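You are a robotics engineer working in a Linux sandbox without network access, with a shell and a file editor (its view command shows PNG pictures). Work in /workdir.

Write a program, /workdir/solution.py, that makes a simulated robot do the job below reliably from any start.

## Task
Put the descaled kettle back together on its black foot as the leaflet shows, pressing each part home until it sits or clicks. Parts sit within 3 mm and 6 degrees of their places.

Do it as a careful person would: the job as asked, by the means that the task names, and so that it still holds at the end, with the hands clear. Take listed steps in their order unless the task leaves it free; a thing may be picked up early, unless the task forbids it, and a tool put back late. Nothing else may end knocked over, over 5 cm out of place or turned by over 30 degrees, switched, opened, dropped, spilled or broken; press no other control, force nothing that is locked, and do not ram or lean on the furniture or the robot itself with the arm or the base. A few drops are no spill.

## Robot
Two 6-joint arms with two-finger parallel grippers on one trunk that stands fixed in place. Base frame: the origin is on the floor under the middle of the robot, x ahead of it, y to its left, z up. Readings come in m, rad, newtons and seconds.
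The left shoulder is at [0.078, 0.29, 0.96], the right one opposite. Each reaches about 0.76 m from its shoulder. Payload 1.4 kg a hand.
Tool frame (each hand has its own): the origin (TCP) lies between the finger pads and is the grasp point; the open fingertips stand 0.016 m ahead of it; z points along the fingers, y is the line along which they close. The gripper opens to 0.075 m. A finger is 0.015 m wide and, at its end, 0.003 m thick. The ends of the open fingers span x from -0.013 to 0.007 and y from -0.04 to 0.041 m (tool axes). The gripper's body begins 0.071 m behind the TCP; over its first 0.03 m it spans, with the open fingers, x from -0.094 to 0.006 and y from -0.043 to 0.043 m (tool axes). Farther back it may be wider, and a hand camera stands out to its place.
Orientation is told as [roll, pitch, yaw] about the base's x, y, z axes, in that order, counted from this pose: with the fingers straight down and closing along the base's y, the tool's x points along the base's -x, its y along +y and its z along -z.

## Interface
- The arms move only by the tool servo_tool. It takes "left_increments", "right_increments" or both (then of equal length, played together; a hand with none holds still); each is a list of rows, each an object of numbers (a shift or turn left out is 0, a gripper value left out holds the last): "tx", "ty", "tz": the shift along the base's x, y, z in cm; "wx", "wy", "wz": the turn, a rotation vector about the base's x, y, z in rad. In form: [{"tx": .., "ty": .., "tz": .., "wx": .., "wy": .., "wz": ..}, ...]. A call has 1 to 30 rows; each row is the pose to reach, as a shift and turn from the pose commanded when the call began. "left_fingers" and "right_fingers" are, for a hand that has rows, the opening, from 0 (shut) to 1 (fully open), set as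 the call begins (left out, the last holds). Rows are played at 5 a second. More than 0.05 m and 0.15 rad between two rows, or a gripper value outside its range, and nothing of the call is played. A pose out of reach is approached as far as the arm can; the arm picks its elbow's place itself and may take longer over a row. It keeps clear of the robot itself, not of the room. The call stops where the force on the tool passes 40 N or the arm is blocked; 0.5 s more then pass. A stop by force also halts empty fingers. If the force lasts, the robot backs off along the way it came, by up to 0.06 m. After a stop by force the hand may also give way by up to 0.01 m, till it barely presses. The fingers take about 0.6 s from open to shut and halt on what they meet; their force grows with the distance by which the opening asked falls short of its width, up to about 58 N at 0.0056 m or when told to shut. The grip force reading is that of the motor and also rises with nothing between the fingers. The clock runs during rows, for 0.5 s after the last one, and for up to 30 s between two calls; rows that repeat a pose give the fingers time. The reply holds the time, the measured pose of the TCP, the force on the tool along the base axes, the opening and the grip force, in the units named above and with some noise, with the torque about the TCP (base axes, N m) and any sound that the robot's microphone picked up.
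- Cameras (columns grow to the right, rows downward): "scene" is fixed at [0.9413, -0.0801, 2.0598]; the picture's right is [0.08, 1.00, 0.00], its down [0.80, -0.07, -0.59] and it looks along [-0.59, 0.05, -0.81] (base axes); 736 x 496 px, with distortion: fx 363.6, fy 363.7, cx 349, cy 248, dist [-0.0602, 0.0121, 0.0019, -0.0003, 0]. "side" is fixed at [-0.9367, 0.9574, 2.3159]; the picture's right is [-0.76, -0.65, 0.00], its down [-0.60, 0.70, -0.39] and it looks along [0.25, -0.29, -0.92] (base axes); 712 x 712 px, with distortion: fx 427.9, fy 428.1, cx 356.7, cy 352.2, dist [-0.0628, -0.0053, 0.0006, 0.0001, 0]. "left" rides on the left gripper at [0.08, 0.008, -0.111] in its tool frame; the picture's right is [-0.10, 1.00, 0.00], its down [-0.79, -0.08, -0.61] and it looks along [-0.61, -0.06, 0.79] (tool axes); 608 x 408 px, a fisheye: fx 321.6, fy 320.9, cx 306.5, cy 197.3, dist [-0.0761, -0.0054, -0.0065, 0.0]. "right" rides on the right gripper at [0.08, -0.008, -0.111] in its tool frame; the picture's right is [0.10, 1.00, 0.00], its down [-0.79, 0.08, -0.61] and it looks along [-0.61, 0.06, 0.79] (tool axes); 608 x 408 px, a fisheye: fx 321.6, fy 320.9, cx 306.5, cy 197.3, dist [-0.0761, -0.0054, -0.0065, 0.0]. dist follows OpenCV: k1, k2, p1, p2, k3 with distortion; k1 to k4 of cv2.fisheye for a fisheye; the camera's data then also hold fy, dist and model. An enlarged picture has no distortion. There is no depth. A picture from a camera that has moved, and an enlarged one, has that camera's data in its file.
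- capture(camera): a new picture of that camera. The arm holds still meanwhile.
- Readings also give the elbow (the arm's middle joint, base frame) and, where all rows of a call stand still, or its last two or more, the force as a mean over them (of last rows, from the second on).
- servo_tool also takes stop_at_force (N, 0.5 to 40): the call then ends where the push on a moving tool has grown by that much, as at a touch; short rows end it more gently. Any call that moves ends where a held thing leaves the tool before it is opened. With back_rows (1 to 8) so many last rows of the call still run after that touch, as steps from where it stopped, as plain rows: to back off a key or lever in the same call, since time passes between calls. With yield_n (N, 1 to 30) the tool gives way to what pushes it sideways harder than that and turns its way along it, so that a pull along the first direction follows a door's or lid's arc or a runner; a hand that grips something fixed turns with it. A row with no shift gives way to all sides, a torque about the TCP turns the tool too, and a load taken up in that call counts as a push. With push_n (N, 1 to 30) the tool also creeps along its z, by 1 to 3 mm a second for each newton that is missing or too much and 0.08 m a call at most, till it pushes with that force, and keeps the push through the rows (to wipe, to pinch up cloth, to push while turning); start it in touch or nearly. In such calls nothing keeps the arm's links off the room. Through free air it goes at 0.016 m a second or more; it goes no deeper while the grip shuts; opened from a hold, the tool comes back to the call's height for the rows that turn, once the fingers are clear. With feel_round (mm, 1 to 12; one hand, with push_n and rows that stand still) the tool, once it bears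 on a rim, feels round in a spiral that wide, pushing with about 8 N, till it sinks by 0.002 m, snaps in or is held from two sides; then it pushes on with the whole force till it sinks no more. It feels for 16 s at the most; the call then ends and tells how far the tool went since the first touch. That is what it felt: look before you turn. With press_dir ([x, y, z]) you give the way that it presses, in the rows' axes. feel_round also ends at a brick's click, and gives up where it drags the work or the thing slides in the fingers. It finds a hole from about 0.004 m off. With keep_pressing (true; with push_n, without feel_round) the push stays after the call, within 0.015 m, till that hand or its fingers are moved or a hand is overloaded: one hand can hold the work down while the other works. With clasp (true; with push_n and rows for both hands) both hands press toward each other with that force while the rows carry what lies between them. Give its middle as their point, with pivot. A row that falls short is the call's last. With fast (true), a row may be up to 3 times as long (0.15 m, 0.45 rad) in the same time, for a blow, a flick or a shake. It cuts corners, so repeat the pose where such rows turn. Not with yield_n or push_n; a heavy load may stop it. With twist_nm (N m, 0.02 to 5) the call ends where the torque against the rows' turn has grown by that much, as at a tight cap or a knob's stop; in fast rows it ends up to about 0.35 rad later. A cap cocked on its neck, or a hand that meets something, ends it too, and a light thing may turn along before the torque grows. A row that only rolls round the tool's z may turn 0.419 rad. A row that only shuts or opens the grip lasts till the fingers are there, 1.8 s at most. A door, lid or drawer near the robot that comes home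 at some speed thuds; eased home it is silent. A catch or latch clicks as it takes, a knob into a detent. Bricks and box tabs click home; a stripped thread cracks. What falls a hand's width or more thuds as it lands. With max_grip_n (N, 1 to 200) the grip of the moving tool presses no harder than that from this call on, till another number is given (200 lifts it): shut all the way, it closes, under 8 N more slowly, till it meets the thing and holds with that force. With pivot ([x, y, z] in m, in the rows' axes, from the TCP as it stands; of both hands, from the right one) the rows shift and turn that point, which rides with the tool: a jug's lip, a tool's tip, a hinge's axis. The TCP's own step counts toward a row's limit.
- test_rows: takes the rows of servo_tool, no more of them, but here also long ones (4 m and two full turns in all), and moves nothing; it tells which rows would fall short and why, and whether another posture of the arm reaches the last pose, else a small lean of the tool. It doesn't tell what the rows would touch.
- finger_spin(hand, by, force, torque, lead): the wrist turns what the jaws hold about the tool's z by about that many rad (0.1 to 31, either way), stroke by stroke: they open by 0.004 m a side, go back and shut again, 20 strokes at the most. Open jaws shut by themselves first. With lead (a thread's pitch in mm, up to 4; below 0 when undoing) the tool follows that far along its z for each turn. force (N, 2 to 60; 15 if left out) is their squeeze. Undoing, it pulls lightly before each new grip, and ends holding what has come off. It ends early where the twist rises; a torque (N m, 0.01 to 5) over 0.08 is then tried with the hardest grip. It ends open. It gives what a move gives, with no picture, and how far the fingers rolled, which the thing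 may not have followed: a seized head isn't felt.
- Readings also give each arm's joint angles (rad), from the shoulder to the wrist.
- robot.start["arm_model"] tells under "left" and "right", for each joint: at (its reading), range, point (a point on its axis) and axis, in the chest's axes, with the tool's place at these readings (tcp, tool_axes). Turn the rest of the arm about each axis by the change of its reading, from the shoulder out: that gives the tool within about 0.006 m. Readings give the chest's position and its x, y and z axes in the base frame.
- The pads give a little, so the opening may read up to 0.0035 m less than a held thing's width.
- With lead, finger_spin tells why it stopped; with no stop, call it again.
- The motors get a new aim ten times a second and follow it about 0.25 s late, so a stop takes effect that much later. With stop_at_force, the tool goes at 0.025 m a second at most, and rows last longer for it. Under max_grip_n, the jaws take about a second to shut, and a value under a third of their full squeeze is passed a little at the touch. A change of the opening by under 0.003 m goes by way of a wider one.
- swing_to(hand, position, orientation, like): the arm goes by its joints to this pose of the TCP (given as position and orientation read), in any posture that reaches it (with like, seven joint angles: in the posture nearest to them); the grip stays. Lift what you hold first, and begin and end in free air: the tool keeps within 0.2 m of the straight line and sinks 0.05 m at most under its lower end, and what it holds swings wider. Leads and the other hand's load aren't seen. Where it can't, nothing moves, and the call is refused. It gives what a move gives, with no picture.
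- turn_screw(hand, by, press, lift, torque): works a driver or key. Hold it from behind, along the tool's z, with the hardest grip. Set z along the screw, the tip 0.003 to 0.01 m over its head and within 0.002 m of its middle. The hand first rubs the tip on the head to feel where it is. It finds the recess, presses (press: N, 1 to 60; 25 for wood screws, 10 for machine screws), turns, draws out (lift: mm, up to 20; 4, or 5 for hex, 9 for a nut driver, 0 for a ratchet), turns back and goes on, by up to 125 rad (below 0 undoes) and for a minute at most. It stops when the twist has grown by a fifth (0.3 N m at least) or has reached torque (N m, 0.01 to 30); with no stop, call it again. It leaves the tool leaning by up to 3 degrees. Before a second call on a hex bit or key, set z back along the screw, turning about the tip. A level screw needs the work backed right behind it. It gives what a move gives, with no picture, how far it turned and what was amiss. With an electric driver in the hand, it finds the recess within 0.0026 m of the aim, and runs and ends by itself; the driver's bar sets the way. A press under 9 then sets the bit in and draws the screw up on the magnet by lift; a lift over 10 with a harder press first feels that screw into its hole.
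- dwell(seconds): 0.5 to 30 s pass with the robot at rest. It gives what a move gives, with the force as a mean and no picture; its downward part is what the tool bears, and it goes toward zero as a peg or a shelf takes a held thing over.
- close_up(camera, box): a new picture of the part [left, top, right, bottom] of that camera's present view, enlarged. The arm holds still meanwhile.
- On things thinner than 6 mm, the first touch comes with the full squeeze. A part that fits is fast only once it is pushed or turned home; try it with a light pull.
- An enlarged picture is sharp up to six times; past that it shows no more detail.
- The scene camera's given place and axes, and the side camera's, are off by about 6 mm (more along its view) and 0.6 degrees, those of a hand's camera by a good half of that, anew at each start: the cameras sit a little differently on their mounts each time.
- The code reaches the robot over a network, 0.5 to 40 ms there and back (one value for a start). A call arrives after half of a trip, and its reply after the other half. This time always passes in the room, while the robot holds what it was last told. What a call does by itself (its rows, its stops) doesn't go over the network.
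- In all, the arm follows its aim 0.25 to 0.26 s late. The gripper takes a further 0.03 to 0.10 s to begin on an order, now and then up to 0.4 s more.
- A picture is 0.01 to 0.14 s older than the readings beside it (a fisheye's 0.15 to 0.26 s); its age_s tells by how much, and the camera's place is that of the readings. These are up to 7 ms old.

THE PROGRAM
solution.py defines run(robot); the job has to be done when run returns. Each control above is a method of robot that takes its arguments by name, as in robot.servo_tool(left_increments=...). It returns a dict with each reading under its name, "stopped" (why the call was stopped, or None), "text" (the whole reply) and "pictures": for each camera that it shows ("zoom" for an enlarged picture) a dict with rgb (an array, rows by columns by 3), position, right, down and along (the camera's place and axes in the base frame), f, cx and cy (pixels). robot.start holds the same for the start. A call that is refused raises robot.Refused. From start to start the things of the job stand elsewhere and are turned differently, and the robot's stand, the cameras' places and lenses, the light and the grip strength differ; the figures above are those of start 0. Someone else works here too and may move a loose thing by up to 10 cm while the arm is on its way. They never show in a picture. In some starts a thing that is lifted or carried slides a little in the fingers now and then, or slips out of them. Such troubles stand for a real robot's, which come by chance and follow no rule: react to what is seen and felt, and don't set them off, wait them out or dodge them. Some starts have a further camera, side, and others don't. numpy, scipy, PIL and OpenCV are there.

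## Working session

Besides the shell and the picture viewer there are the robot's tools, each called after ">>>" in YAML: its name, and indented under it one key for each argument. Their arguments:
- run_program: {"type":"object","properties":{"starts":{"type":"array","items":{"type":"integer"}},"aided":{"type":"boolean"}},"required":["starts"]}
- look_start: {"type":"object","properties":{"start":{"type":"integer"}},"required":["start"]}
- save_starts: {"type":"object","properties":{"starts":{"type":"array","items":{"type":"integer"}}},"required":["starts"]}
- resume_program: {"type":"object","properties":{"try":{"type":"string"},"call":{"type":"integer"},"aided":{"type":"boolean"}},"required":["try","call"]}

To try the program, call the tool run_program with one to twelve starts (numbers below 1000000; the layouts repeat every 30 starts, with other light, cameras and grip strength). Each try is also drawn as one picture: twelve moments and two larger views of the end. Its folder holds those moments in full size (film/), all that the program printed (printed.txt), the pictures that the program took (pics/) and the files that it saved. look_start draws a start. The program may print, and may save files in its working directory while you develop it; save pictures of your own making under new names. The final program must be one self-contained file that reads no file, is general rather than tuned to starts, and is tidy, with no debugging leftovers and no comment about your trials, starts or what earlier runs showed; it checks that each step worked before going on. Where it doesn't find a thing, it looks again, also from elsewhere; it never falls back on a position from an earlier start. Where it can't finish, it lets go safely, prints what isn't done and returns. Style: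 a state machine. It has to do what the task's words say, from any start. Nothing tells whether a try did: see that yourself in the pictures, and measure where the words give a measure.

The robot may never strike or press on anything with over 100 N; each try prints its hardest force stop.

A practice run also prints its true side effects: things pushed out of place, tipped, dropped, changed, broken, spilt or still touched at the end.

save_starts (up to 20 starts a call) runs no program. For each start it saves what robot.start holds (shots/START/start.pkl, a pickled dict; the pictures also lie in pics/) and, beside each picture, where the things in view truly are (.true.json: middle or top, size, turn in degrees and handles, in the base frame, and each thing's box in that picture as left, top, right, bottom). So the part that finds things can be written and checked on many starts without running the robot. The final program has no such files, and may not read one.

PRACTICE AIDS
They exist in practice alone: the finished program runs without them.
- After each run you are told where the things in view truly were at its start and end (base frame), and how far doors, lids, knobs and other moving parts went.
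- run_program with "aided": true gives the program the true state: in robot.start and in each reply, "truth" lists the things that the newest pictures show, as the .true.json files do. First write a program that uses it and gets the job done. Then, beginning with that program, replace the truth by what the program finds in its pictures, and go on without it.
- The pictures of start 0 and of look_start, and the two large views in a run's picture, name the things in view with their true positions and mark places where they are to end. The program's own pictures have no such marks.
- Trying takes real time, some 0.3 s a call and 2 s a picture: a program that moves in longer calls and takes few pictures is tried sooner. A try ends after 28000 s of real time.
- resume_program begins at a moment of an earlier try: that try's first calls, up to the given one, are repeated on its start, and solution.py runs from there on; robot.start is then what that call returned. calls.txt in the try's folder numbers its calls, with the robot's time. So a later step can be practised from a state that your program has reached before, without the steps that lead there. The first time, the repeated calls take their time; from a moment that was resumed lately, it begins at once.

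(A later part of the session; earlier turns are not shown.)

```bash
cd /workdir; for s in 0 9 3 2; do echo "--- $s"; grep -E "^X|heard" runs/024_start$s/log.txt | cut -c1-230; done
```

```text
--- 0
   [180] heard: snap
   [315] heard: snap
X 317 f3.0 up0.0 yaw0 F[-0.6 -4.8 4.1] tool[-0.4 -0.1 0.0] -0.3| han z-0.3[0.9 -0.0 0.1] jug z0.4[0.4 -0.2 0.1] foot z0.4[-0.5 0.1 0.2] | foo 765/67/0 han 841/67/0 jug 840/67/0
X 320 f3.0 up0.0 yaw0 F[-0.1 -3.3 4.8] tool[-0.1 0.7 -0.2] -0.1| han z-0.3[1.0 0.0 0.3] jug z0.4[0.3 -0.2 0.0] foot z0.9[-0.9 0.3 0.4] | foo 765/68/1 han 840/67/1 jug 840/68/1
X 323 f5.0 up0.0 yaw0 F[-0.9 -0.9 4.6] tool[-0.4 0.3 0.1] -0.0| han z-0.3[1.0 -0.0 0.4] jug z0.3[0.4 -0.3 0.0] foot z0.8[-0.6 0.2 0.5] | foo 765/68/0 han 840/67/1 jug 840/68/1
X 326 f7.0 up0.0 yaw0 F[-2.1 -2.2 7.7] tool[-0.3 0.2 -1.6] 0.2| han z-1.3[0.6 0.0 0.2] jug z0.6[0.4 -0.1 0.2] foot z0.6[-1.0 0.4 0.7] | foo 765/68/1 han 840/67/1 jug 840/68/1
X 329 f9.0 up0.0 yaw0 F[1.4 5.5 8.7] tool[-0.5 -0.3 0.0] -0.1| han z-0.4[1.0 -0.1 0.3] jug z0.4[0.4 -0.2 0.1] foot z0.4[-0.5 0.1 0.4] | foo 765/67/0 han 840/67/0 jug 840/68/0
   [330] heard: pop
X 332 f12.0 up0.0 yaw0 F[-0.8 1.9 13.4] tool[0.1 1.7 -1.2] 0.6| han z-0.3[0.9 -0.1 0.3] jug z0.8[0.1 0.2 0.2] foot z2.1[-1.9 0.7 1.0] | foo 766/68/1 han 839/68/2 jug 841/68/2
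X 335 f1.0 up0.0 yaw0 F[0.4 4.6 -0.6] tool[-0.9 0.0 -0.0] 0.2| han z-0.3[1.1 0.0 0.3] jug z0.4[-0.1 -0.2 -0.1] foot z1.1[-0.6 -0.1 0.8] | foo 765/68/0 han 840/67/1 jug 840/68/1
X 338 f0.0 up0.0 yaw0 F[-1.9 -5.4 0.5] tool[0.3 -0.1 1.0] -0.3| han z-0.2[1.1 -0.1 0.4] jug z0.9[0.2 0.1 -0.5] foot z1.2[-0.4 -0.0 0.8] | foo 765/68/0 han 841/67/1 jug 841/68/1
X 341 f3.0 up0.0 yaw0 F[0.1 -1.2 4.2] tool[0.4 0.1 -0.5] -0.2| han z-1.0[0.7 -0.2 0.2] jug z0.8[0.1 0.0 -0.3] foot z1.0[-0.5 0.2 0.8] | foo 765/68/0 han 840/67/1 jug 840/68/1
X 344 f6.0 up0.0 yaw0 F[0.1 -3.3 5.5] tool[-0.3 -0.1 -0.3] 0.2| han z-0.3[1.1 -0.1 0.4] jug z0.4[1.1 0.5 0.0] foot z1.6[-1.9 -0.0 0.6] | foo 765/68/0 han 840/67/1 jug 840/68/1
X 347 f0.0 up1.0 yaw0 F[-0.6 -2.7 1.3] tool[-0.2 0.0 1.8] -0.3| han z0.6[1.5 -0.2 0.7] jug z0.5[0.6 0.0 -0.6] foot z1.6[-1.0 -0.1 0.6] | foo 765/68/0 han 841/67/0 jug 841/67/0
X 350 f3.0 up0.0 yaw0 F[-0.1 -2.3 4.5] tool[0.2 0.4 -0.2] -0.3| han z-0.2[1.1 -0.2 0.5] jug z0.6[0.0 -0.0 -0.3] foot z1.1[-0.8 0.2 0.5] | foo 765/68/0 han 840/67/1 jug 840/68/1
X 353 f6.0 up0.0 yaw0 F[1.8 4.1 4.3] tool[-0.1 0.5 -0.4] 0.2| han z-0.2[1.1 -0.1 0.4] jug z1.0[-0.3 -0.1 -0.0] foot z1.0[-0.7 0.2 0.7] | foo 765/68/0 han 840/67/1 jug 840/68/1
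X 356 f0.0 up2.0 yaw0 F[0.0 1.0 -1.7] tool[-0.4 -0.6 1.6] -0.1| han z-0.2[1.2 -0.1 0.5] jug z1.0[0.2 0.1 -0.2] foot z1.2[-0.3 -0.5 0.6] | foo 765/68/0 han 841/67/0 jug 841/68/0
X 359 f3.0 up0.0 yaw0 F[-0.4 -3.3 4.1] tool[-0.0 0.8 -0.3] 0.2| han z-0.3[1.2 -0.2 0.4] jug z0.9[0.1 0.4 0.2] foot z1.4[-1.1 0.3 0.6] | foo 765/68/0 han 840/67/2 jug 840/68/2
X 362 f6.0 up0.0 yaw0 F[1.0 4.5 2.7] tool[-0.3 -0.3 -0.4] -0.0| han z-0.3[1.1 -0.3 0.5] jug z0.8[0.0 -0.0 -0.1] foot z0.9[-0.8 0.1 0.6] | foo 765/68/0 han 840/67/1 jug 840/68/1
X 365 f0.0 up4.0 yaw0 F[0.4 2.4 -3.2] tool[0.1 0.5 1.5] -0.1| han z-0.3[1.2 -0.1 0.5] jug z1.0[0.3 0.1 -0.2] foot z1.4[-0.6 -0.1 0.7] | foo 765/68/0 han 842/67/1 jug 841/68/1
X 368 f3.0 up0.0 yaw0 F[-1.6 -5.3 4.8] tool[-0.2 0.2 0.0] 0.1| han z-0.2[1.2 -0.2 0.4] jug z0.9[0.2 0.3 0.2] foot z1.1[-0.9 0.1 0.4] | foo 765/68/0 han 840/67/1 jug 840/68/1
X 371 f6.0 up0.0 yaw0 F[0.5 -0.2 7.2] tool[-0.1 0.3 -0.4] -0.1| han z-0.2[1.1 -0.3 0.4] jug z0.9[0.1 0.2 -0.0] foot z1.4[-1.2 0.1 0.4] | foo 765/68/0 han 840/67/1 jug 840/68/1
X 374 f0.0 up7.0 yaw0 F[1.9 6.3 -3.5] tool[-0.7 -0.3 1.8] -0.1| han z-0.2[1.2 -0.1 0.5] jug z1.5[0.4 -0.6 0.0] foot z1.1[-0.6 0.4 0.4] | foo 765/68/0 han 842/67/1 jug 841/68/1
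X 377 f3.0 up0.0 yaw0 F[0.0 2.4 3.1] tool[-0.5 0.0 -0.2] 0.1| han z-0.3[1.1 -0.2 0.4] jug z0.9[0.9 0.1 0.2] foot z1.4[-1.8 0.5 0.4] | foo 765/68/0 han 840/67/1 jug 840/68/1
X 380 f6.0 up0.0 yaw0 F[1.3 0.8 7.7] tool[-0.4 -0.4 0.0] 0.0| han z-0.3[1.1 -0.4 0.5] jug z0.5[0.6 -0.0 0.1] foot z1.6[-1.4 0.0 0.5] | foo 765/68/0 han 840/67/1 jug 840/68/1
--- 9
   [189] heard: snap
   [257] heard: snap
X 259 f3.0 up0.0 yaw0 F[-0.3 -1.6 4.4] tool[0.0 -0.3 -1.5] -0.0| han z-1.0[0.6 -0.1 0.0] jug z0.0[0.4 -1.1 0.6] foot z-0.6[-0.4 0.9 0.5] | foo 765/69/1 han 840/69/1 jug 840/69/1
X 262 f0.0 up0.0 yaw0 F[0.0 -2.1 -2.9] tool[-0.6 -0.6 -0.9] -0.1| han z-0.3[1.0 0.0 0.2] jug z0.3[0.4 -0.8 0.4] foot z-1.3[-0.3 0.7 0.4] | foo 765/69/0 han 841/68/0 jug 840/69/0
X 265 f0.0 up1.0 yaw0 F[-0.8 -1.6 -0.9] tool[-0.5 -0.3 -0.7] 0.0| han z-0.3[0.9 -0.1 0.2] jug z0.6[0.4 -0.7 0.5] foot z-1.2[-0.3 0.7 0.5] | foo 765/69/0 han 841/68/0 jug 840/69/0
X 268 f0.0 up2.0 yaw0 F[-1.3 -5.0 -2.0] tool[-0.4 -0.3 -0.3] -0.1| han z-0.4[0.8 -0.3 0.3] jug z1.0[0.2 -0.6 0.6] foot z-1.5[0.0 0.6 0.2] | foo 765/69/0 han 841/68/0 jug 840/69/0
X 271 f0.0 up4.0 yaw0 F[1.4 3.4 -4.3] tool[-0.5 0.3 -0.2] -0.1| han z-0.3[0.9 -0.2 0.3] jug z1.1[0.1 -0.6 0.6] foot z-1.4[0.2 0.9 0.3] | foo 765/69/0 han 841/68/0 jug 840/69/0
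X 274 f0.0 up6.0 yaw0 F[0.2 1.9 -4.5] tool[-0.5 0.4 0.0] -0.0| han z-0.4[0.8 -0.2 0.2] jug z1.3[0.0 -0.5 0.7] foot z-1.4[0.3 0.8 0.2] | foo 765/69/0 han 841/68/0 jug 840/69/0
X 277 f0.0 up9.0 yaw0 F[1.1 5.8 -5.1] tool[-0.7 0.1 0.4] -0.1| han z-0.4[0.8 -0.3 0.3] jug z1.2[0.1 -0.5 0.5] foot z-1.2[0.4 0.9 0.3] | foo 766/69/1 han 841/68/1 jug 840/69/1
X 280 f0.0 up12.0 yaw0 F[0.4 4.6 -5.8] tool[-1.0 0.2 1.0] 0.0| han z-0.4[0.8 -0.3 0.2] jug z1.3[0.0 -0.5 0.7] foot z-1.0[0.7 1.1 0.3] | foo 766/69/1 han 842/68/1 jug 840/69/1
X 283 f0.0 up16.0 yaw0 F[0.3 3.8 -5.8] tool[-2.7 -0.5 2.8] -0.3| han z0.4[1.2 -0.3 0.5] jug z1.2[0.1 -0.4 0.3] foot z0.1[0.7 1.6 0.1] | foo 768/68/2 han 844/68/2 jug 842/68/2
X 286 f0.0 up0.0 yaw0 F[-2.4 -2.3 0.2] tool[-1.5 2.1 0.0] 0.0| han z-0.4[0.8 -0.3 0.4] jug z1.2[0.1 -0.5 0.6] foot z-1.0[0.1 1.1 0.4] | foo 766/69/1 han 841/68/1 jug 840/69/1
X 289 f3.0 up0.0 yaw0 F[-1.7 2.7 1.3] tool[-2.1 2.0 -0.2] 0.2| han z-0.3[0.8 -0.3 0.3] jug z1.3[0.1 -0.5 0.6] foot z-1.4[0.0 0.7 0.5] | foo 765/69/0 han 841/68/0 jug 840/69/0
X 292 f1.0 up0.0 yaw2 F[-1.1 6.1 -0.9] tool[-3.8 1.0 -0.6] 2.2| han z0.3[1.2 0.0 0.5] jug z1.4[-0.1 -0.7 0.5] foot z-2.7[0.1 0.3 2.2] | foo 765/71/0 han 841/70/0 jug 840/71/0
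X 295 f1.0 up0.0 yaw5 F[-2.5 6.0 0.1] tool[-3.9 0.7 -0.2] 5.1| han z-0.4[0.9 -0.0 0.2] jug z1.8[-0.3 -0.6 1.0] foot z-1.6[0.3 0.8 4.8] | foo 765/73/0 han 841/73/0 jug 840/74/0
X 298 f1.0 up0.0 yaw9 F[-3.1 1.9 1.2] tool[-5.8 -0.8 -0.5] 9.3| han z-0.3[0.8 -0.2 0.4] jug z1.9[-0.4 -0.6 1.0] foot z-1.5[0.2 0.9 8.9] | foo 765/78/1 han 840/77/1 jug 840/78/1
X 302 f1.0 up0.0 yaw-5 F[-1.3 -7.4 0.8] tool[2.3 -5.6 -0.4] -7.3| han z-3.2[2.4 -0.5 -5.7] jug z2.4[0.9 0.7 1.7] foot z2.5[-2.9 -1.0 -1.8] | foo 765/63/0 han 841/62/0 jug 840/63/0
X 305 f1.0 up0.0 yaw0 F[0.6 5.3 -1.3] tool[-1.4 -3.5 -1.1] 1.3| han z-0.3[1.0 -0.3 0.5] jug z1.4[-0.1 -0.5 0.7] foot z-0.4[-0.9 1.1 1.4] | foo 766/70/2 han 840/69/2 jug 840/70/2
--- 3
   [161] head pan, tilt: [-0.072, 1.051] | heard: snap
X 353 f0.0 up0.0 yaw0 F[-1.4 -3.3 1.6] tool[-0.2 0.1 2.0] -0.1| han z2.0[0.7 -0.1 -0.1] jug z0.2[0.5 -0.3 -0.3] foot z0.5[-0.8 0.5 0.2] | foo 765/67/0 han 843/65/1 jug 840/66/0
X 356 f0.7 up0.0 yaw0 F[-0.2 -0.3 1.7] tool[-0.4 -0.6 0.2] 0.1| han z0.1[0.1 -0.0 -0.0] jug z0.1[0.6 -0.4 -0.2] foot z0.5[-0.7 0.5 0.2] | foo 765/67/0 han 842/66/1 jug 840/66/0
   [357] head pan, tilt: [-0.072, 1.051] | heard: snap
X 359 f1.4 up0.0 yaw0 F[-1.3 -5.3 1.0] tool[-0.4 -0.3 -0.7] -0.6| han z-0.8[0.7 -0.1 -0.6] jug z-0.2[0.8 -0.5 -0.2] foot z0.8[-1.0 0.7 0.2] | foo 765/67/0 han 841/65/0 jug 840/66/0
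X 362 f1.0 up0.0 yaw2 F[0.4 5.7 -1.7] tool[-2.1 -0.8 -0.7] 1.9| han z-0.7[0.9 0.4 -0.7] jug z-0.4[0.6 -0.7 -0.4] foot z0.9[-0.6 1.0 2.8] | foo 765/69/0 han 841/68/0 jug 840/69/0
X 365 f1.0 up0.0 yaw5 F[-1.3 5.6 -0.6] tool[-3.2 -0.1 -1.1] 4.8| han z-0.8[0.8 0.1 -0.6] jug z-0.7[0.7 -0.7 -0.7] foot z2.3[-1.5 1.7 6.0] | foo 766/72/1 han 840/71/1 jug 840/72/1
X 368 f1.0 up0.0 yaw9 F[-2.2 4.5 0.3] tool[-5.2 -1.2 -0.6] 9.1| han z-0.8[0.8 0.3 -0.5] jug z-0.9[1.0 -0.8 -0.7] foot z2.4[-1.4 1.8 10.1] | foo 766/76/1 han 840/75/1 jug 840/76/1
X 372 f1.0 up0.0 yaw-5 F[-1.8 -5.5 1.9] tool[4.7 -3.4 -1.9] -5.9| han z-3.7[-0.2 -1.1 -13.5] jug z-1.1[1.2 1.4 -1.9] foot z4.2[-1.6 -0.3 9.4] | foo 766/61/2 han 840/60/2 jug 841/61/2
X 375 f1.0 up0.0 yaw0 F[3.0 5.1 -0.9] tool[-0.4 -4.6 -0.2] -0.2| han z-0.8[0.7 -0.1 -0.5] jug z-0.5[1.0 -0.4 -0.4] foot z1.5[-1.0 0.8 0.7] | foo 765/67/0 han 841/65/0 jug 840/66/0
X 378 f3.0 up0.0 yaw0 F[-0.9 -2.4 4.4] tool[0.1 -4.2 -1.4] -0.4| han z-1.6[0.3 -0.1 -0.7] jug z-0.4[0.6 -0.5 -0.2] foot z2.0[-1.1 1.0 0.4] | foo 765/67/1 han 840/65/1 jug 840/66/1
X 381 f5.0 up0.0 yaw0 F[1.0 -2.5 3.8] tool[0.2 -3.9 -1.4] -0.3| han z-1.4[0.4 -0.0 -0.6] jug z-0.6[0.6 -0.6 -0.3] foot z2.4[-1.2 1.3 0.6] | foo 766/67/1 han 840/65/1 jug 840/66/1
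X 384 f7.0 up0.0 yaw0 F[0.5 1.7 6.2] tool[0.3 -2.7 -1.2] 0.2| han z-0.8[0.8 0.1 -0.6] jug z-0.3[0.7 -0.5 -0.3] foot z2.7[-1.9 1.8 1.0] | foo 766/67/2 han 840/66/2 jug 840/67/2
X 387 f1.0 up0.0 yaw0 F[-1.4 -5.9 3.2] tool[-0.7 -2.5 -1.2] -0.1| han z-0.8[0.8 0.0 -0.7] jug z-0.4[1.0 -0.6 -0.2] foot z2.6[-2.3 1.1 0.7] | foo 766/67/1 han 840/65/1 jug 840/66/1
--- 2
   [173] heard: snap
   [297] heard: snap
X 346 f0.0 up0.0 yaw0 F[2.3 -1.8 2.5] tool[-0.9 -0.5 1.7] -0.2| swi z1.7[-1.1 0.2 0.1] han z-0.9[0.1 -0.1 1.1] jug z1.1[-0.3 -1.0 0.3] foot z0.2[0.5 1.0 -1.5] | foo 765/68/0 han 841/69/0 jug 840/68/0 blo 903/70/1
X 349 f0.7 up0.0 yaw0 F[-4.3 1.8 0.9] tool[-0.3 -0.5 2.0] -0.1| swi z2.8[-1.0 0.6 0.1] han z-1.9[0.1 -0.5 1.4] jug z1.2[-0.1 -1.1 0.4] foot z0.3[0.4 1.1 -1.9] | foo 765/68/0 han 841/69/0 jug 840/68/0 blo 903/70/1
X 352 f1.4 up0.0 yaw0 F[2.9 0.3 2.1] tool[-0.1 -0.5 2.1] -0.0| swi z3.0[-1.0 0.6 0.3] han z-2.2[0.1 -0.7 1.5] jug z1.2[-0.1 -1.2 0.4] foot z0.4[0.4 1.1 -2.0] | foo 765/68/0 han 841/69/0 jug 840/68/0 blo 903/70/1
   [353] heard: snap, pop
X 355 f2.0 up0.0 yaw0 F[2.9 -0.3 6.3] tool[-0.0 -0.1 1.4] -0.0| swi z2.2[-0.8 0.9 0.1] han z-2.2[0.1 -0.9 1.6] jug z1.2[-0.2 -1.2 0.4] foot z0.6[0.5 1.2 -2.0] | foo 765/68/0 han 841/69/0 jug 840/68/0 blo 902/70/1
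X 358 f3.0 up0.0 yaw0 F[4.8 0.0 5.4] tool[-0.5 0.1 1.7] 0.4| swi z2.3[-0.7 1.1 0.3] han z-2.2[-0.1 -1.1 1.9] jug z1.2[-0.1 -1.2 0.3] foot z0.8[0.4 1.1 -2.0] | foo 765/68/0 han 841/69/1 jug 840/68/0 blo 902/71/1
X 361 f5.0 up0.0 yaw0 F[-3.6 2.7 4.6] tool[-0.2 -0.0 1.7] 0.0| swi z2.1[-0.8 1.4 0.2] han z-2.1[-0.1 -1.2 1.7] jug z1.2[-0.1 -1.2 0.4] foot z0.8[0.5 1.2 -2.1] | foo 765/68/0 han 841/69/1 jug 840/68/0 blo 902/70/1
X 364 f7.0 up0.0 yaw0 F[2.9 0.7 12.6] tool[-0.1 -0.1 1.8] -0.1| swi z2.4[-0.8 1.6 0.2] han z-2.3[-0.1 -1.4 1.7] jug z1.2[-0.2 -1.2 0.4] foot z0.9[0.6 1.2 -2.0] | foo 765/68/0 han 841/69/1 jug 840/68/0 blo 902/70/1
X 367 f9.0 up0.0 yaw0 F[-0.8 3.6 12.9] tool[0.1 -0.1 1.9] 0.1| swi z2.3[-0.7 1.7 0.3] han z-2.3[-0.1 -1.4 1.8] jug z1.2[-0.2 -1.2 0.4] foot z1.0[0.6 1.2 -2.2] | foo 765/68/0 han 841/69/1 jug 840/68/0 blo 902/70/1
X 370 f12.0 up0.0 yaw0 F[1.1 2.8 15.1] tool[0.0 0.1 2.0] 0.0| swi z2.4[-0.8 1.7 0.3] han z-2.4[-0.1 -1.6 1.8] jug z1.2[-0.1 -1.2 0.4] foot z1.2[0.5 1.2 -2.1] | foo 765/68/0 han 841/69/1 jug 840/68/0 blo 902/70/1
   [371] heard: pop
X 373 f16.0 up0.0 yaw0 F[-1.2 5.1 19.7] tool[0.4 -0.0 1.8] -0.1| swi z1.3[-0.9 2.1 0.6] han z-1.3[-0.1 -1.8 1.6] jug z1.2[-0.0 -1.2 0.3] foot z1.1[0.5 1.1 -2.2] | foo 765/68/0 han 840/69/1 jug 840/68/0 blo 902/70/1
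   [374] heard: snap
X 376 f1.0 up0.0 yaw0 F[4.1 0.3 6.8] tool[0.2 0.0 2.2] -0.1| swi z1.7[-1.0 2.4 0.7] han z-1.6[-0.0 -2.2 1.6] jug z1.3[0.0 -1.2 0.3] foot z1.3[0.5 1.1 -2.3] | foo 765/68/0 han 841/69/1 jug 840/68/0 blo 902/70/1
X 379 f0.0 up0.0 yaw0 F[-0.3 2.2 3.3] tool[0.3 -0.0 2.4] 0.1| swi z1.2[-1.0 2.5 0.9] han z-1.1[-0.1 -2.2 1.5] jug z1.3[0.0 -1.2 0.3] foot z1.4[0.5 1.1 -2.3] | foo 765/68/0 han 841/69/1 jug 840/68/0 blo 902/70/1
X 382 f3.0 up0.0 yaw0 F[-0.3 2.0 5.2] tool[0.3 -0.1 2.6] 0.1| swi z1.2[-0.9 2.6 0.9] han z-1.0[0.0 -2.2 1.3] jug z1.2[-0.0 -1.2 0.4] foot z1.6[0.6 1.1 -2.2] | foo 765/68/0 han 841/69/1 jug 840/68/0 blo 902/70/1
X 385 f6.0 up0.0 yaw0 F[-1.0 2.2 8.6] tool[0.4 -0.0 2.6] 0.0| swi z1.1[-0.9 2.7 0.9] han z-0.9[-0.0 -2.2 1.2] jug z1.2[-0.1 -1.2 0.4] foot z1.6[0.6 1.2 -2.1] | foo 765/68/0 han 841/69/1 jug 840/68/0 blo 902/70/1
X 388 f0.0 up1.0 yaw0 F[1.3 0.5 3.5] tool[0.2 -0.0 2.9] 0.0| swi z1.2[-0.9 2.8 1.0] han z-1.0[0.0 -2.3 1.1] jug z1.2[-0.1 -1.2 0.4] foot z1.7[0.6 1.1 -2.1] | foo 765/68/0 han 841/69/1 jug 840/68/0 blo 902/70/1
X 391 f3.0 up0.0 yaw0 F[-0.3 1.4 5.8] tool[0.4 -0.0 2.9] -0.0| swi z1.1[-0.8 2.8 0.9] han z-0.9[-0.1 -2.2 1.1] jug z1.2[-0.2 -1.2 0.4] foot z1.8[0.7 1.1 -2.1] | foo 765/68/0 han 841/69/1 jug 840/68/0 blo 902/70/1
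X 394 f6.0 up0.0 yaw0 F[3.7 0.8 12.2] tool[0.5 0.1 2.8] 0.0| swi z1.0[-0.8 2.8 1.0] han z-0.9[-0.1 -2.2 1.1] jug z1.2[-0.1 -1.2 0.4] foot z1.8[0.6 1.2 -2.1] | foo 765/68/0 han 841/69/1 jug 840/68/0 blo 902/70/1
X 397 f0.0 up2.0 yaw0 F[0.8 2.1 2.5] tool[0.4 -0.0 3.1] 0.1| swi z1.2[-0.7 2.9 1.0] han z-1.0[-0.1 -2.2 1.2] jug z1.2[-0.1 -1.2 0.4] foot z1.9[0.7 1.1 -2.2] | foo 765/68/0 han 841/69/1 jug 840/68/0 blo 902/70/1
X 400 f3.0 up0.0 yaw0 F[0.8 0.5 6.3] tool[0.3 0.1 3.0] 0.0| swi z1.1[-0.7 2.8 0.9] han z-0.9[-0.1 -2.3 1.1] jug z1.2[-0.1 -1.2 0.3] foot z2.0[0.7 1.1 -2.1] | foo 765/68/0 han 841/69/1 jug 840/68/0 blo 902/70/1
X 403 f6.0 up0.0 yaw0 F[1.7 1.8 11.1] tool[0.4 0.1 3.0] 0.1| swi z1.0[-0.8 2.8 0.9] han z-0.9[-0.1 -2.3 1.1] jug z1.2[-0.1 -1.2 0.4] foot z2.0[0.7 1.1 -2.1] | foo 765/68/0 han 841/69/1 jug 840/68/0 blo 902/70/1
X 406 f0.0 up4.0 yaw0 F[-4.2 2.6 -1.5] tool[0.4 0.0 3.4] 0.0| swi z1.2[-0.7 3.0 1.0] han z-0.8[-0.1 -2.2 1.1] jug z1.1[-0.1 -1.2 0.4] foot z2.2[0.7 1.1 -2.2] | foo 765/68/0 han 841/69/1 jug 840/68/0 blo 902/70/1
X 409 f3.0 up0.0 yaw0 F[3.0 0.9 8.4] tool[0.5 0.1 3.2] 0.1| swi z0.9[-0.8 2.9 1.0] han z-0.8[-0.1 -2.2 1.0] jug z1.2[-0.1 -1.2 0.4] foot z2.2[0.7 1.1 -2.1] | foo 765/68/0 han 841/69/1 jug 840/68/0 blo 902/70/1
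X 412 f6.0 up0.0 yaw0 F[4.3 1.8 12.5] tool[0.5 -0.0 3.3] 0.0| swi z1.2[-0.8 2.9 1.0] han z-0.9[-0.1 -2.3 1.1] jug z1.2[-0.1 -1.2 0.4] foot z2.2[0.7 1.1 -2.2] | foo 765/68/0 han 841/69/1 jug 840/68/0 blo 902/70/1
X 415 f0.0 up7.0 yaw0 F[-1.8 1.8 -0.6] tool[0.7 -0.1 4.6] 0.1| swi z2.2[-0.9 3.1 1.0] han z-0.8[-0.0 -2.4 1.4] jug z1.3[-0.1 -1.1 0.2] foot z2.1[0.7 1.0 -2.2] | foo 765/68/0 han 842/69/1 jug 840/68/0 blo 903/70/1
X 418 f3.0 up0.0 yaw0 F[1.2 0.5 6.7] tool[0.7 -0.1 3.3] -0.0| swi z1.3[-0.8 3.1 0.9] han z-1.1[-0.1 -2.5 1.3] jug z1.2[-0.1 -1.1 0.2] foot z2.2[0.7 1.0 -2.1] | foo 765/68/0 han 841/69/1 jug 840/68/0 blo 902/70/1
X 421 f6.0 up0.0 yaw0 F[-0.3 1.4 9.5] tool[0.8 -0.1 3.4] 0.0| swi z1.4[-0.7 3.2 0.8] han z-1.2[-0.1 -2.5 1.3] jug z1.2[-0.2 -1.2 0.3] foot z2.2[0.8 1.1 -2.1] | foo 765/68/0 han 841/69/1 jug 840/68/0 blo 902/70/1
X 424 f0.0 up0.0 yaw0 F[3.3 -0.4 5.0] tool[0.7 -0.1 3.4] -0.0| swi z1.6[-0.8 3.3 0.8] han z-1.5[-0.2 -2.7 1.5] jug z1.3[-0.0 -1.1 0.3] foot z2.3[0.6 1.0 -2.2] | foo 765/68/0 han 841/69/1 jug 840/68/0 blo 902/70/1
X 427 f0.0 up1.0 yaw0 F[-1.2 2.2 2.6] tool[0.8 -0.2 3.5] -0.0| swi z2.2[-0.8 3.6 0.7] han z-2.0[-0.2 -2.9 1.6] jug z1.3[-0.0 -1.1 0.3] foot z2.3[0.7 1.0 -2.3] | foo 765/68/0 han 841/69/1 jug 840/68/0 blo 902/70/1
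X 430 f0.0 up2.0 yaw0 F[2.2 0.3 4.1] tool[0.9 -0.2 3.5] -0.0| swi z2.4[-0.7 3.7 0.7] han z-2.1[-0.2 -3.1 1.6] jug z1.3[-0.0 -1.1 0.2] foot z2.3[0.7 1.0 -2.3] | foo 765/68/0 han 841/69/1 jug 840/68/0 blo 902/70/1
X 433 f0.0 up4.0 yaw0 F[-2.4 1.3 -0.8] tool[0.9 -0.1 5.4] 0.2| swi z2.4[-0.8 3.7 0.9] han z-0.4[-0.1 -3.0 1.7] jug z1.4[-0.0 -1.1 0.3] foot z2.4[0.6 1.0 -2.3] | foo 765/68/0 han 843/69/1 jug 840/68/0 blo 904/70/1
X 436 f0.0 up6.0 yaw0 F[-2.5 2.6 -0.3] tool[0.6 -0.4 5.5] 0.1| swi z2.1[-0.5 3.7 0.7] han z-0.1[0.1 -3.1 1.5] jug z1.3[-0.1 -1.1 0.3] foot z2.4[0.8 1.0 -2.1] | foo 765/68/0 han 842/69/1 jug 840/68/0 blo 904/70/1
X 439 f0.0 up9.0 yaw0 F[2.5 -1.4 -0.5] tool[0.6 -0.2 10.9] 0.0| swi z7.2[-0.8 4.1 0.6] han z0.3[0.1 -3.4 1.6] jug z1.2[-0.2 -1.2 0.4] foot z2.6[0.7 1.0 -2.2] | foo 765/68/0 han 848/69/1 jug 840/68/0 blo 909/70/1
X 442 f0.0 up0.0 yaw0 F[4.8 -2.0 4.5] tool[0.9 -0.1 3.7] 0.0| swi z1.0[-0.7 3.9 0.8] han z-0.7[-0.1 -3.1 1.3] jug z1.1[-0.1 -1.2 0.4] foot z2.6[0.7 1.1 -2.2] | foo 765/68/0 han 841/69/1 jug 840/68/0 blo 902/70/1
X 445 f3.0 up0.0 yaw0 F[3.1 0.2 7.1] tool[0.9 0.0 3.7] 0.0| swi z1.9[-0.7 3.8 0.8] han z-1.7[-0.2 -3.1 1.5] jug z1.2[-0.1 -1.2 0.4] foot z2.6[0.7 1.1 -2.2] | foo 765/68/0 han 841/69/1 jug 840/68/0 blo 902/70/1
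X 448 f0.0 up0.0 yaw0 F[1.0 0.8 4.3] tool[0.8 -0.0 3.7] 0.0| swi z2.2[-0.7 3.8 0.7] han z-1.9[-0.3 -3.3 1.6] jug z1.3[-0.1 -1.1 0.4] foot z2.6[0.7 1.0 -2.3] | foo 765/68/0 han 841/69/1 jug 840/68/0 blo 902/70/1
X 451 f3.0 up0.0 yaw0 F[2.6 1.0 7.5] tool[1.0 -0.2 3.7] -0.0| swi z2.1[-0.6 3.8 0.7] han z-1.8[-0.3 -3.2 1.7] jug z1.2[-0.0 -1.2 0.4] foot z2.6[0.6 1.1 -2.4] | foo 765/68/0 han 841/69/1 jug 840/68/0 blo 902/70/1
X 454 f6.0 up0.0 yaw0 F[-1.1 3.8 11.0] tool[1.1 -0.1 3.6] 0.1| swi z2.2[-0.8 3.9 0.8] han z-2.0[-0.3 -3.4 1.8] jug z1.3[-0.0 -1.2 0.3] foot z2.5[0.6 1.1 -2.4] | foo 765/68/0 han 841/69/1 jug 840/68/0 blo 902/70/1
X 457 f0.0 up1.0 yaw0 F[3.1 0.1 5.4] tool[0.8 -0.1 3.8] 0.2| swi z2.3[-0.8 4.0 0.7] han z-2.0[-0.2 -3.4 1.8] jug z1.3[-0.1 -1.1 0.3] foot z2.6[0.7 1.1 -2.4] | foo 765/68/0 han 841/69/1 jug 840/68/0 blo 902/70/1
X 460 f3.0 up0.0 yaw0 F[0.8 1.8 7.9] tool[0.7 -0.1 3.7] 0.2| swi z2.3[-0.7 4.0 0.7] han z-2.0[-0.3 -3.5 1.8] jug z1.3[-0.1 -1.1 0.3] foot z2.6[0.7 1.0 -2.3] | foo 765/68/0 han 841/69/1 jug 840/68/0 blo 902/70/1
X 463 f6.0 up0.0 yaw0 F[0.3 1.7 10.3] tool[0.7 -0.1 3.7] 0.1| swi z2.2[-0.7 4.1 0.6] han z-1.9[-0.3 -3.6 1.8] jug z1.2[-0.1 -1.1 0.3] foot z2.7[0.7 1.0 -2.2] | foo 765/68/0 han 841/69/1 jug 840/68/0 blo 902/70/1
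X 466 f0.0 up2.0 yaw0 F[-2.5 1.8 -0.4] tool[0.5 -0.3 4.0] 0.0| swi z2.3[-0.6 4.1 0.7] han z-1.7[-0.1 -3.6 1.5] jug z1.3[-0.1 -1.1 0.3] foot z2.8[0.8 1.0 -2.2] | foo 765/68/0 han 841/69/1 jug 840/68/0 blo 902/70/1
X 469 f3.0 up0.0 yaw0 F[0.8 -0.7 6.6] tool[1.2 0.2 3.6] -0.2| swi z2.2[-0.8 4.3 0.7] han z-1.9[-0.2 -3.6 1.5] jug z1.3[-0.1 -1.1 0.4] foot z2.8[0.6 1.2 -2.4] | foo 765/68/0 han 841/69/1 jug 840/68/0 blo 902/70/1
X 472 f6.0 up0.0 yaw0 F[1.6 1.0 10.8] tool[1.3 -0.1 3.6] 0.2| swi z2.2[-0.8 4.3 0.8] han z-2.0[-0.4 -3.6 1.8] jug z1.4[-0.0 -1.1 0.3] foot z2.6[0.6 1.1 -2.5] | foo 765/68/0 han 841/69/1 jug 840/68/0 blo 902/70/1
X 475 f0.0 up4.0 yaw0 F[-2.5 1.9 -1.3] tool[1.0 -0.1 5.2] 0.1| swi z2.4[-0.8 4.2 0.8] han z-0.7[-0.3 -3.6 1.6] jug z1.3[-0.1 -1.1 0.3] foot z2.7[0.7 1.0 -2.3] | foo 765/68/0 han 842/69/1 jug 840/68/0 blo 903/70/1
X 478 f3.0 up0.0 yaw0 F[2.6 0.5 7.8] tool[1.0 -0.1 3.8] 0.1| swi z2.1[-0.7 4.1 0.7] han z-1.7[-0.3 -3.5 1.7] jug z1.3[-0.1 -1.1 0.3] foot z2.7[0.7 1.1 -2.4] | foo 765/68/0 han 841/69/1 jug 840/68/0 blo 902/70/1
X 481 f6.0 up0.0 yaw0 F[2.6 1.4 11.9] tool[1.1 -0.3 3.7] 0.0| swi z2.2[-0.8 4.2 0.8] han z-1.9[-0.2 -3.6 1.7] jug z1.3[-0.1 -1.1 0.2] foot z2.7[0.7 1.1 -2.4] | foo 765/68/0 han 841/69/1 jug 840/68/0 blo 902/70/1
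X 484 f0.0 up7.0 yaw0 F[-0.4 0.7 -1.7] tool[0.8 -0.3 5.8] 0.0| swi z2.6[-0.8 4.1 0.8] han z-0.5[-0.0 -3.5 1.6] jug z1.3[-0.0 -1.1 0.3] foot z2.8[0.7 1.0 -2.3] | foo 765/68/0 han 842/69/1 jug 840/68/0 blo 903/70/1
X 487 f3.0 up0.0 yaw0 F[-1.3 0.7 5.8] tool[1.0 -0.3 4.0] -0.0| swi z0.9[-0.8 4.2 1.1] han z-0.5[-0.1 -3.5 1.2] jug z1.3[-0.1 -1.1 0.3] foot z2.9[0.8 1.1 -2.3] | foo 765/68/0 han 841/69/1 jug 840/68/0 blo 902/70/1
X 490 f6.0 up0.0 yaw0 F[-1.5 2.9 9.7] tool[1.1 -0.3 3.9] 0.0| swi z0.9[-0.8 4.2 1.2] han z-0.6[-0.1 -3.6 1.3] jug z1.2[-0.1 -1.2 0.4] foot z2.9[0.7 1.2 -2.4] | foo 765/68/0 han 841/69/1 jug 840/68/0 blo 902/70/1
```

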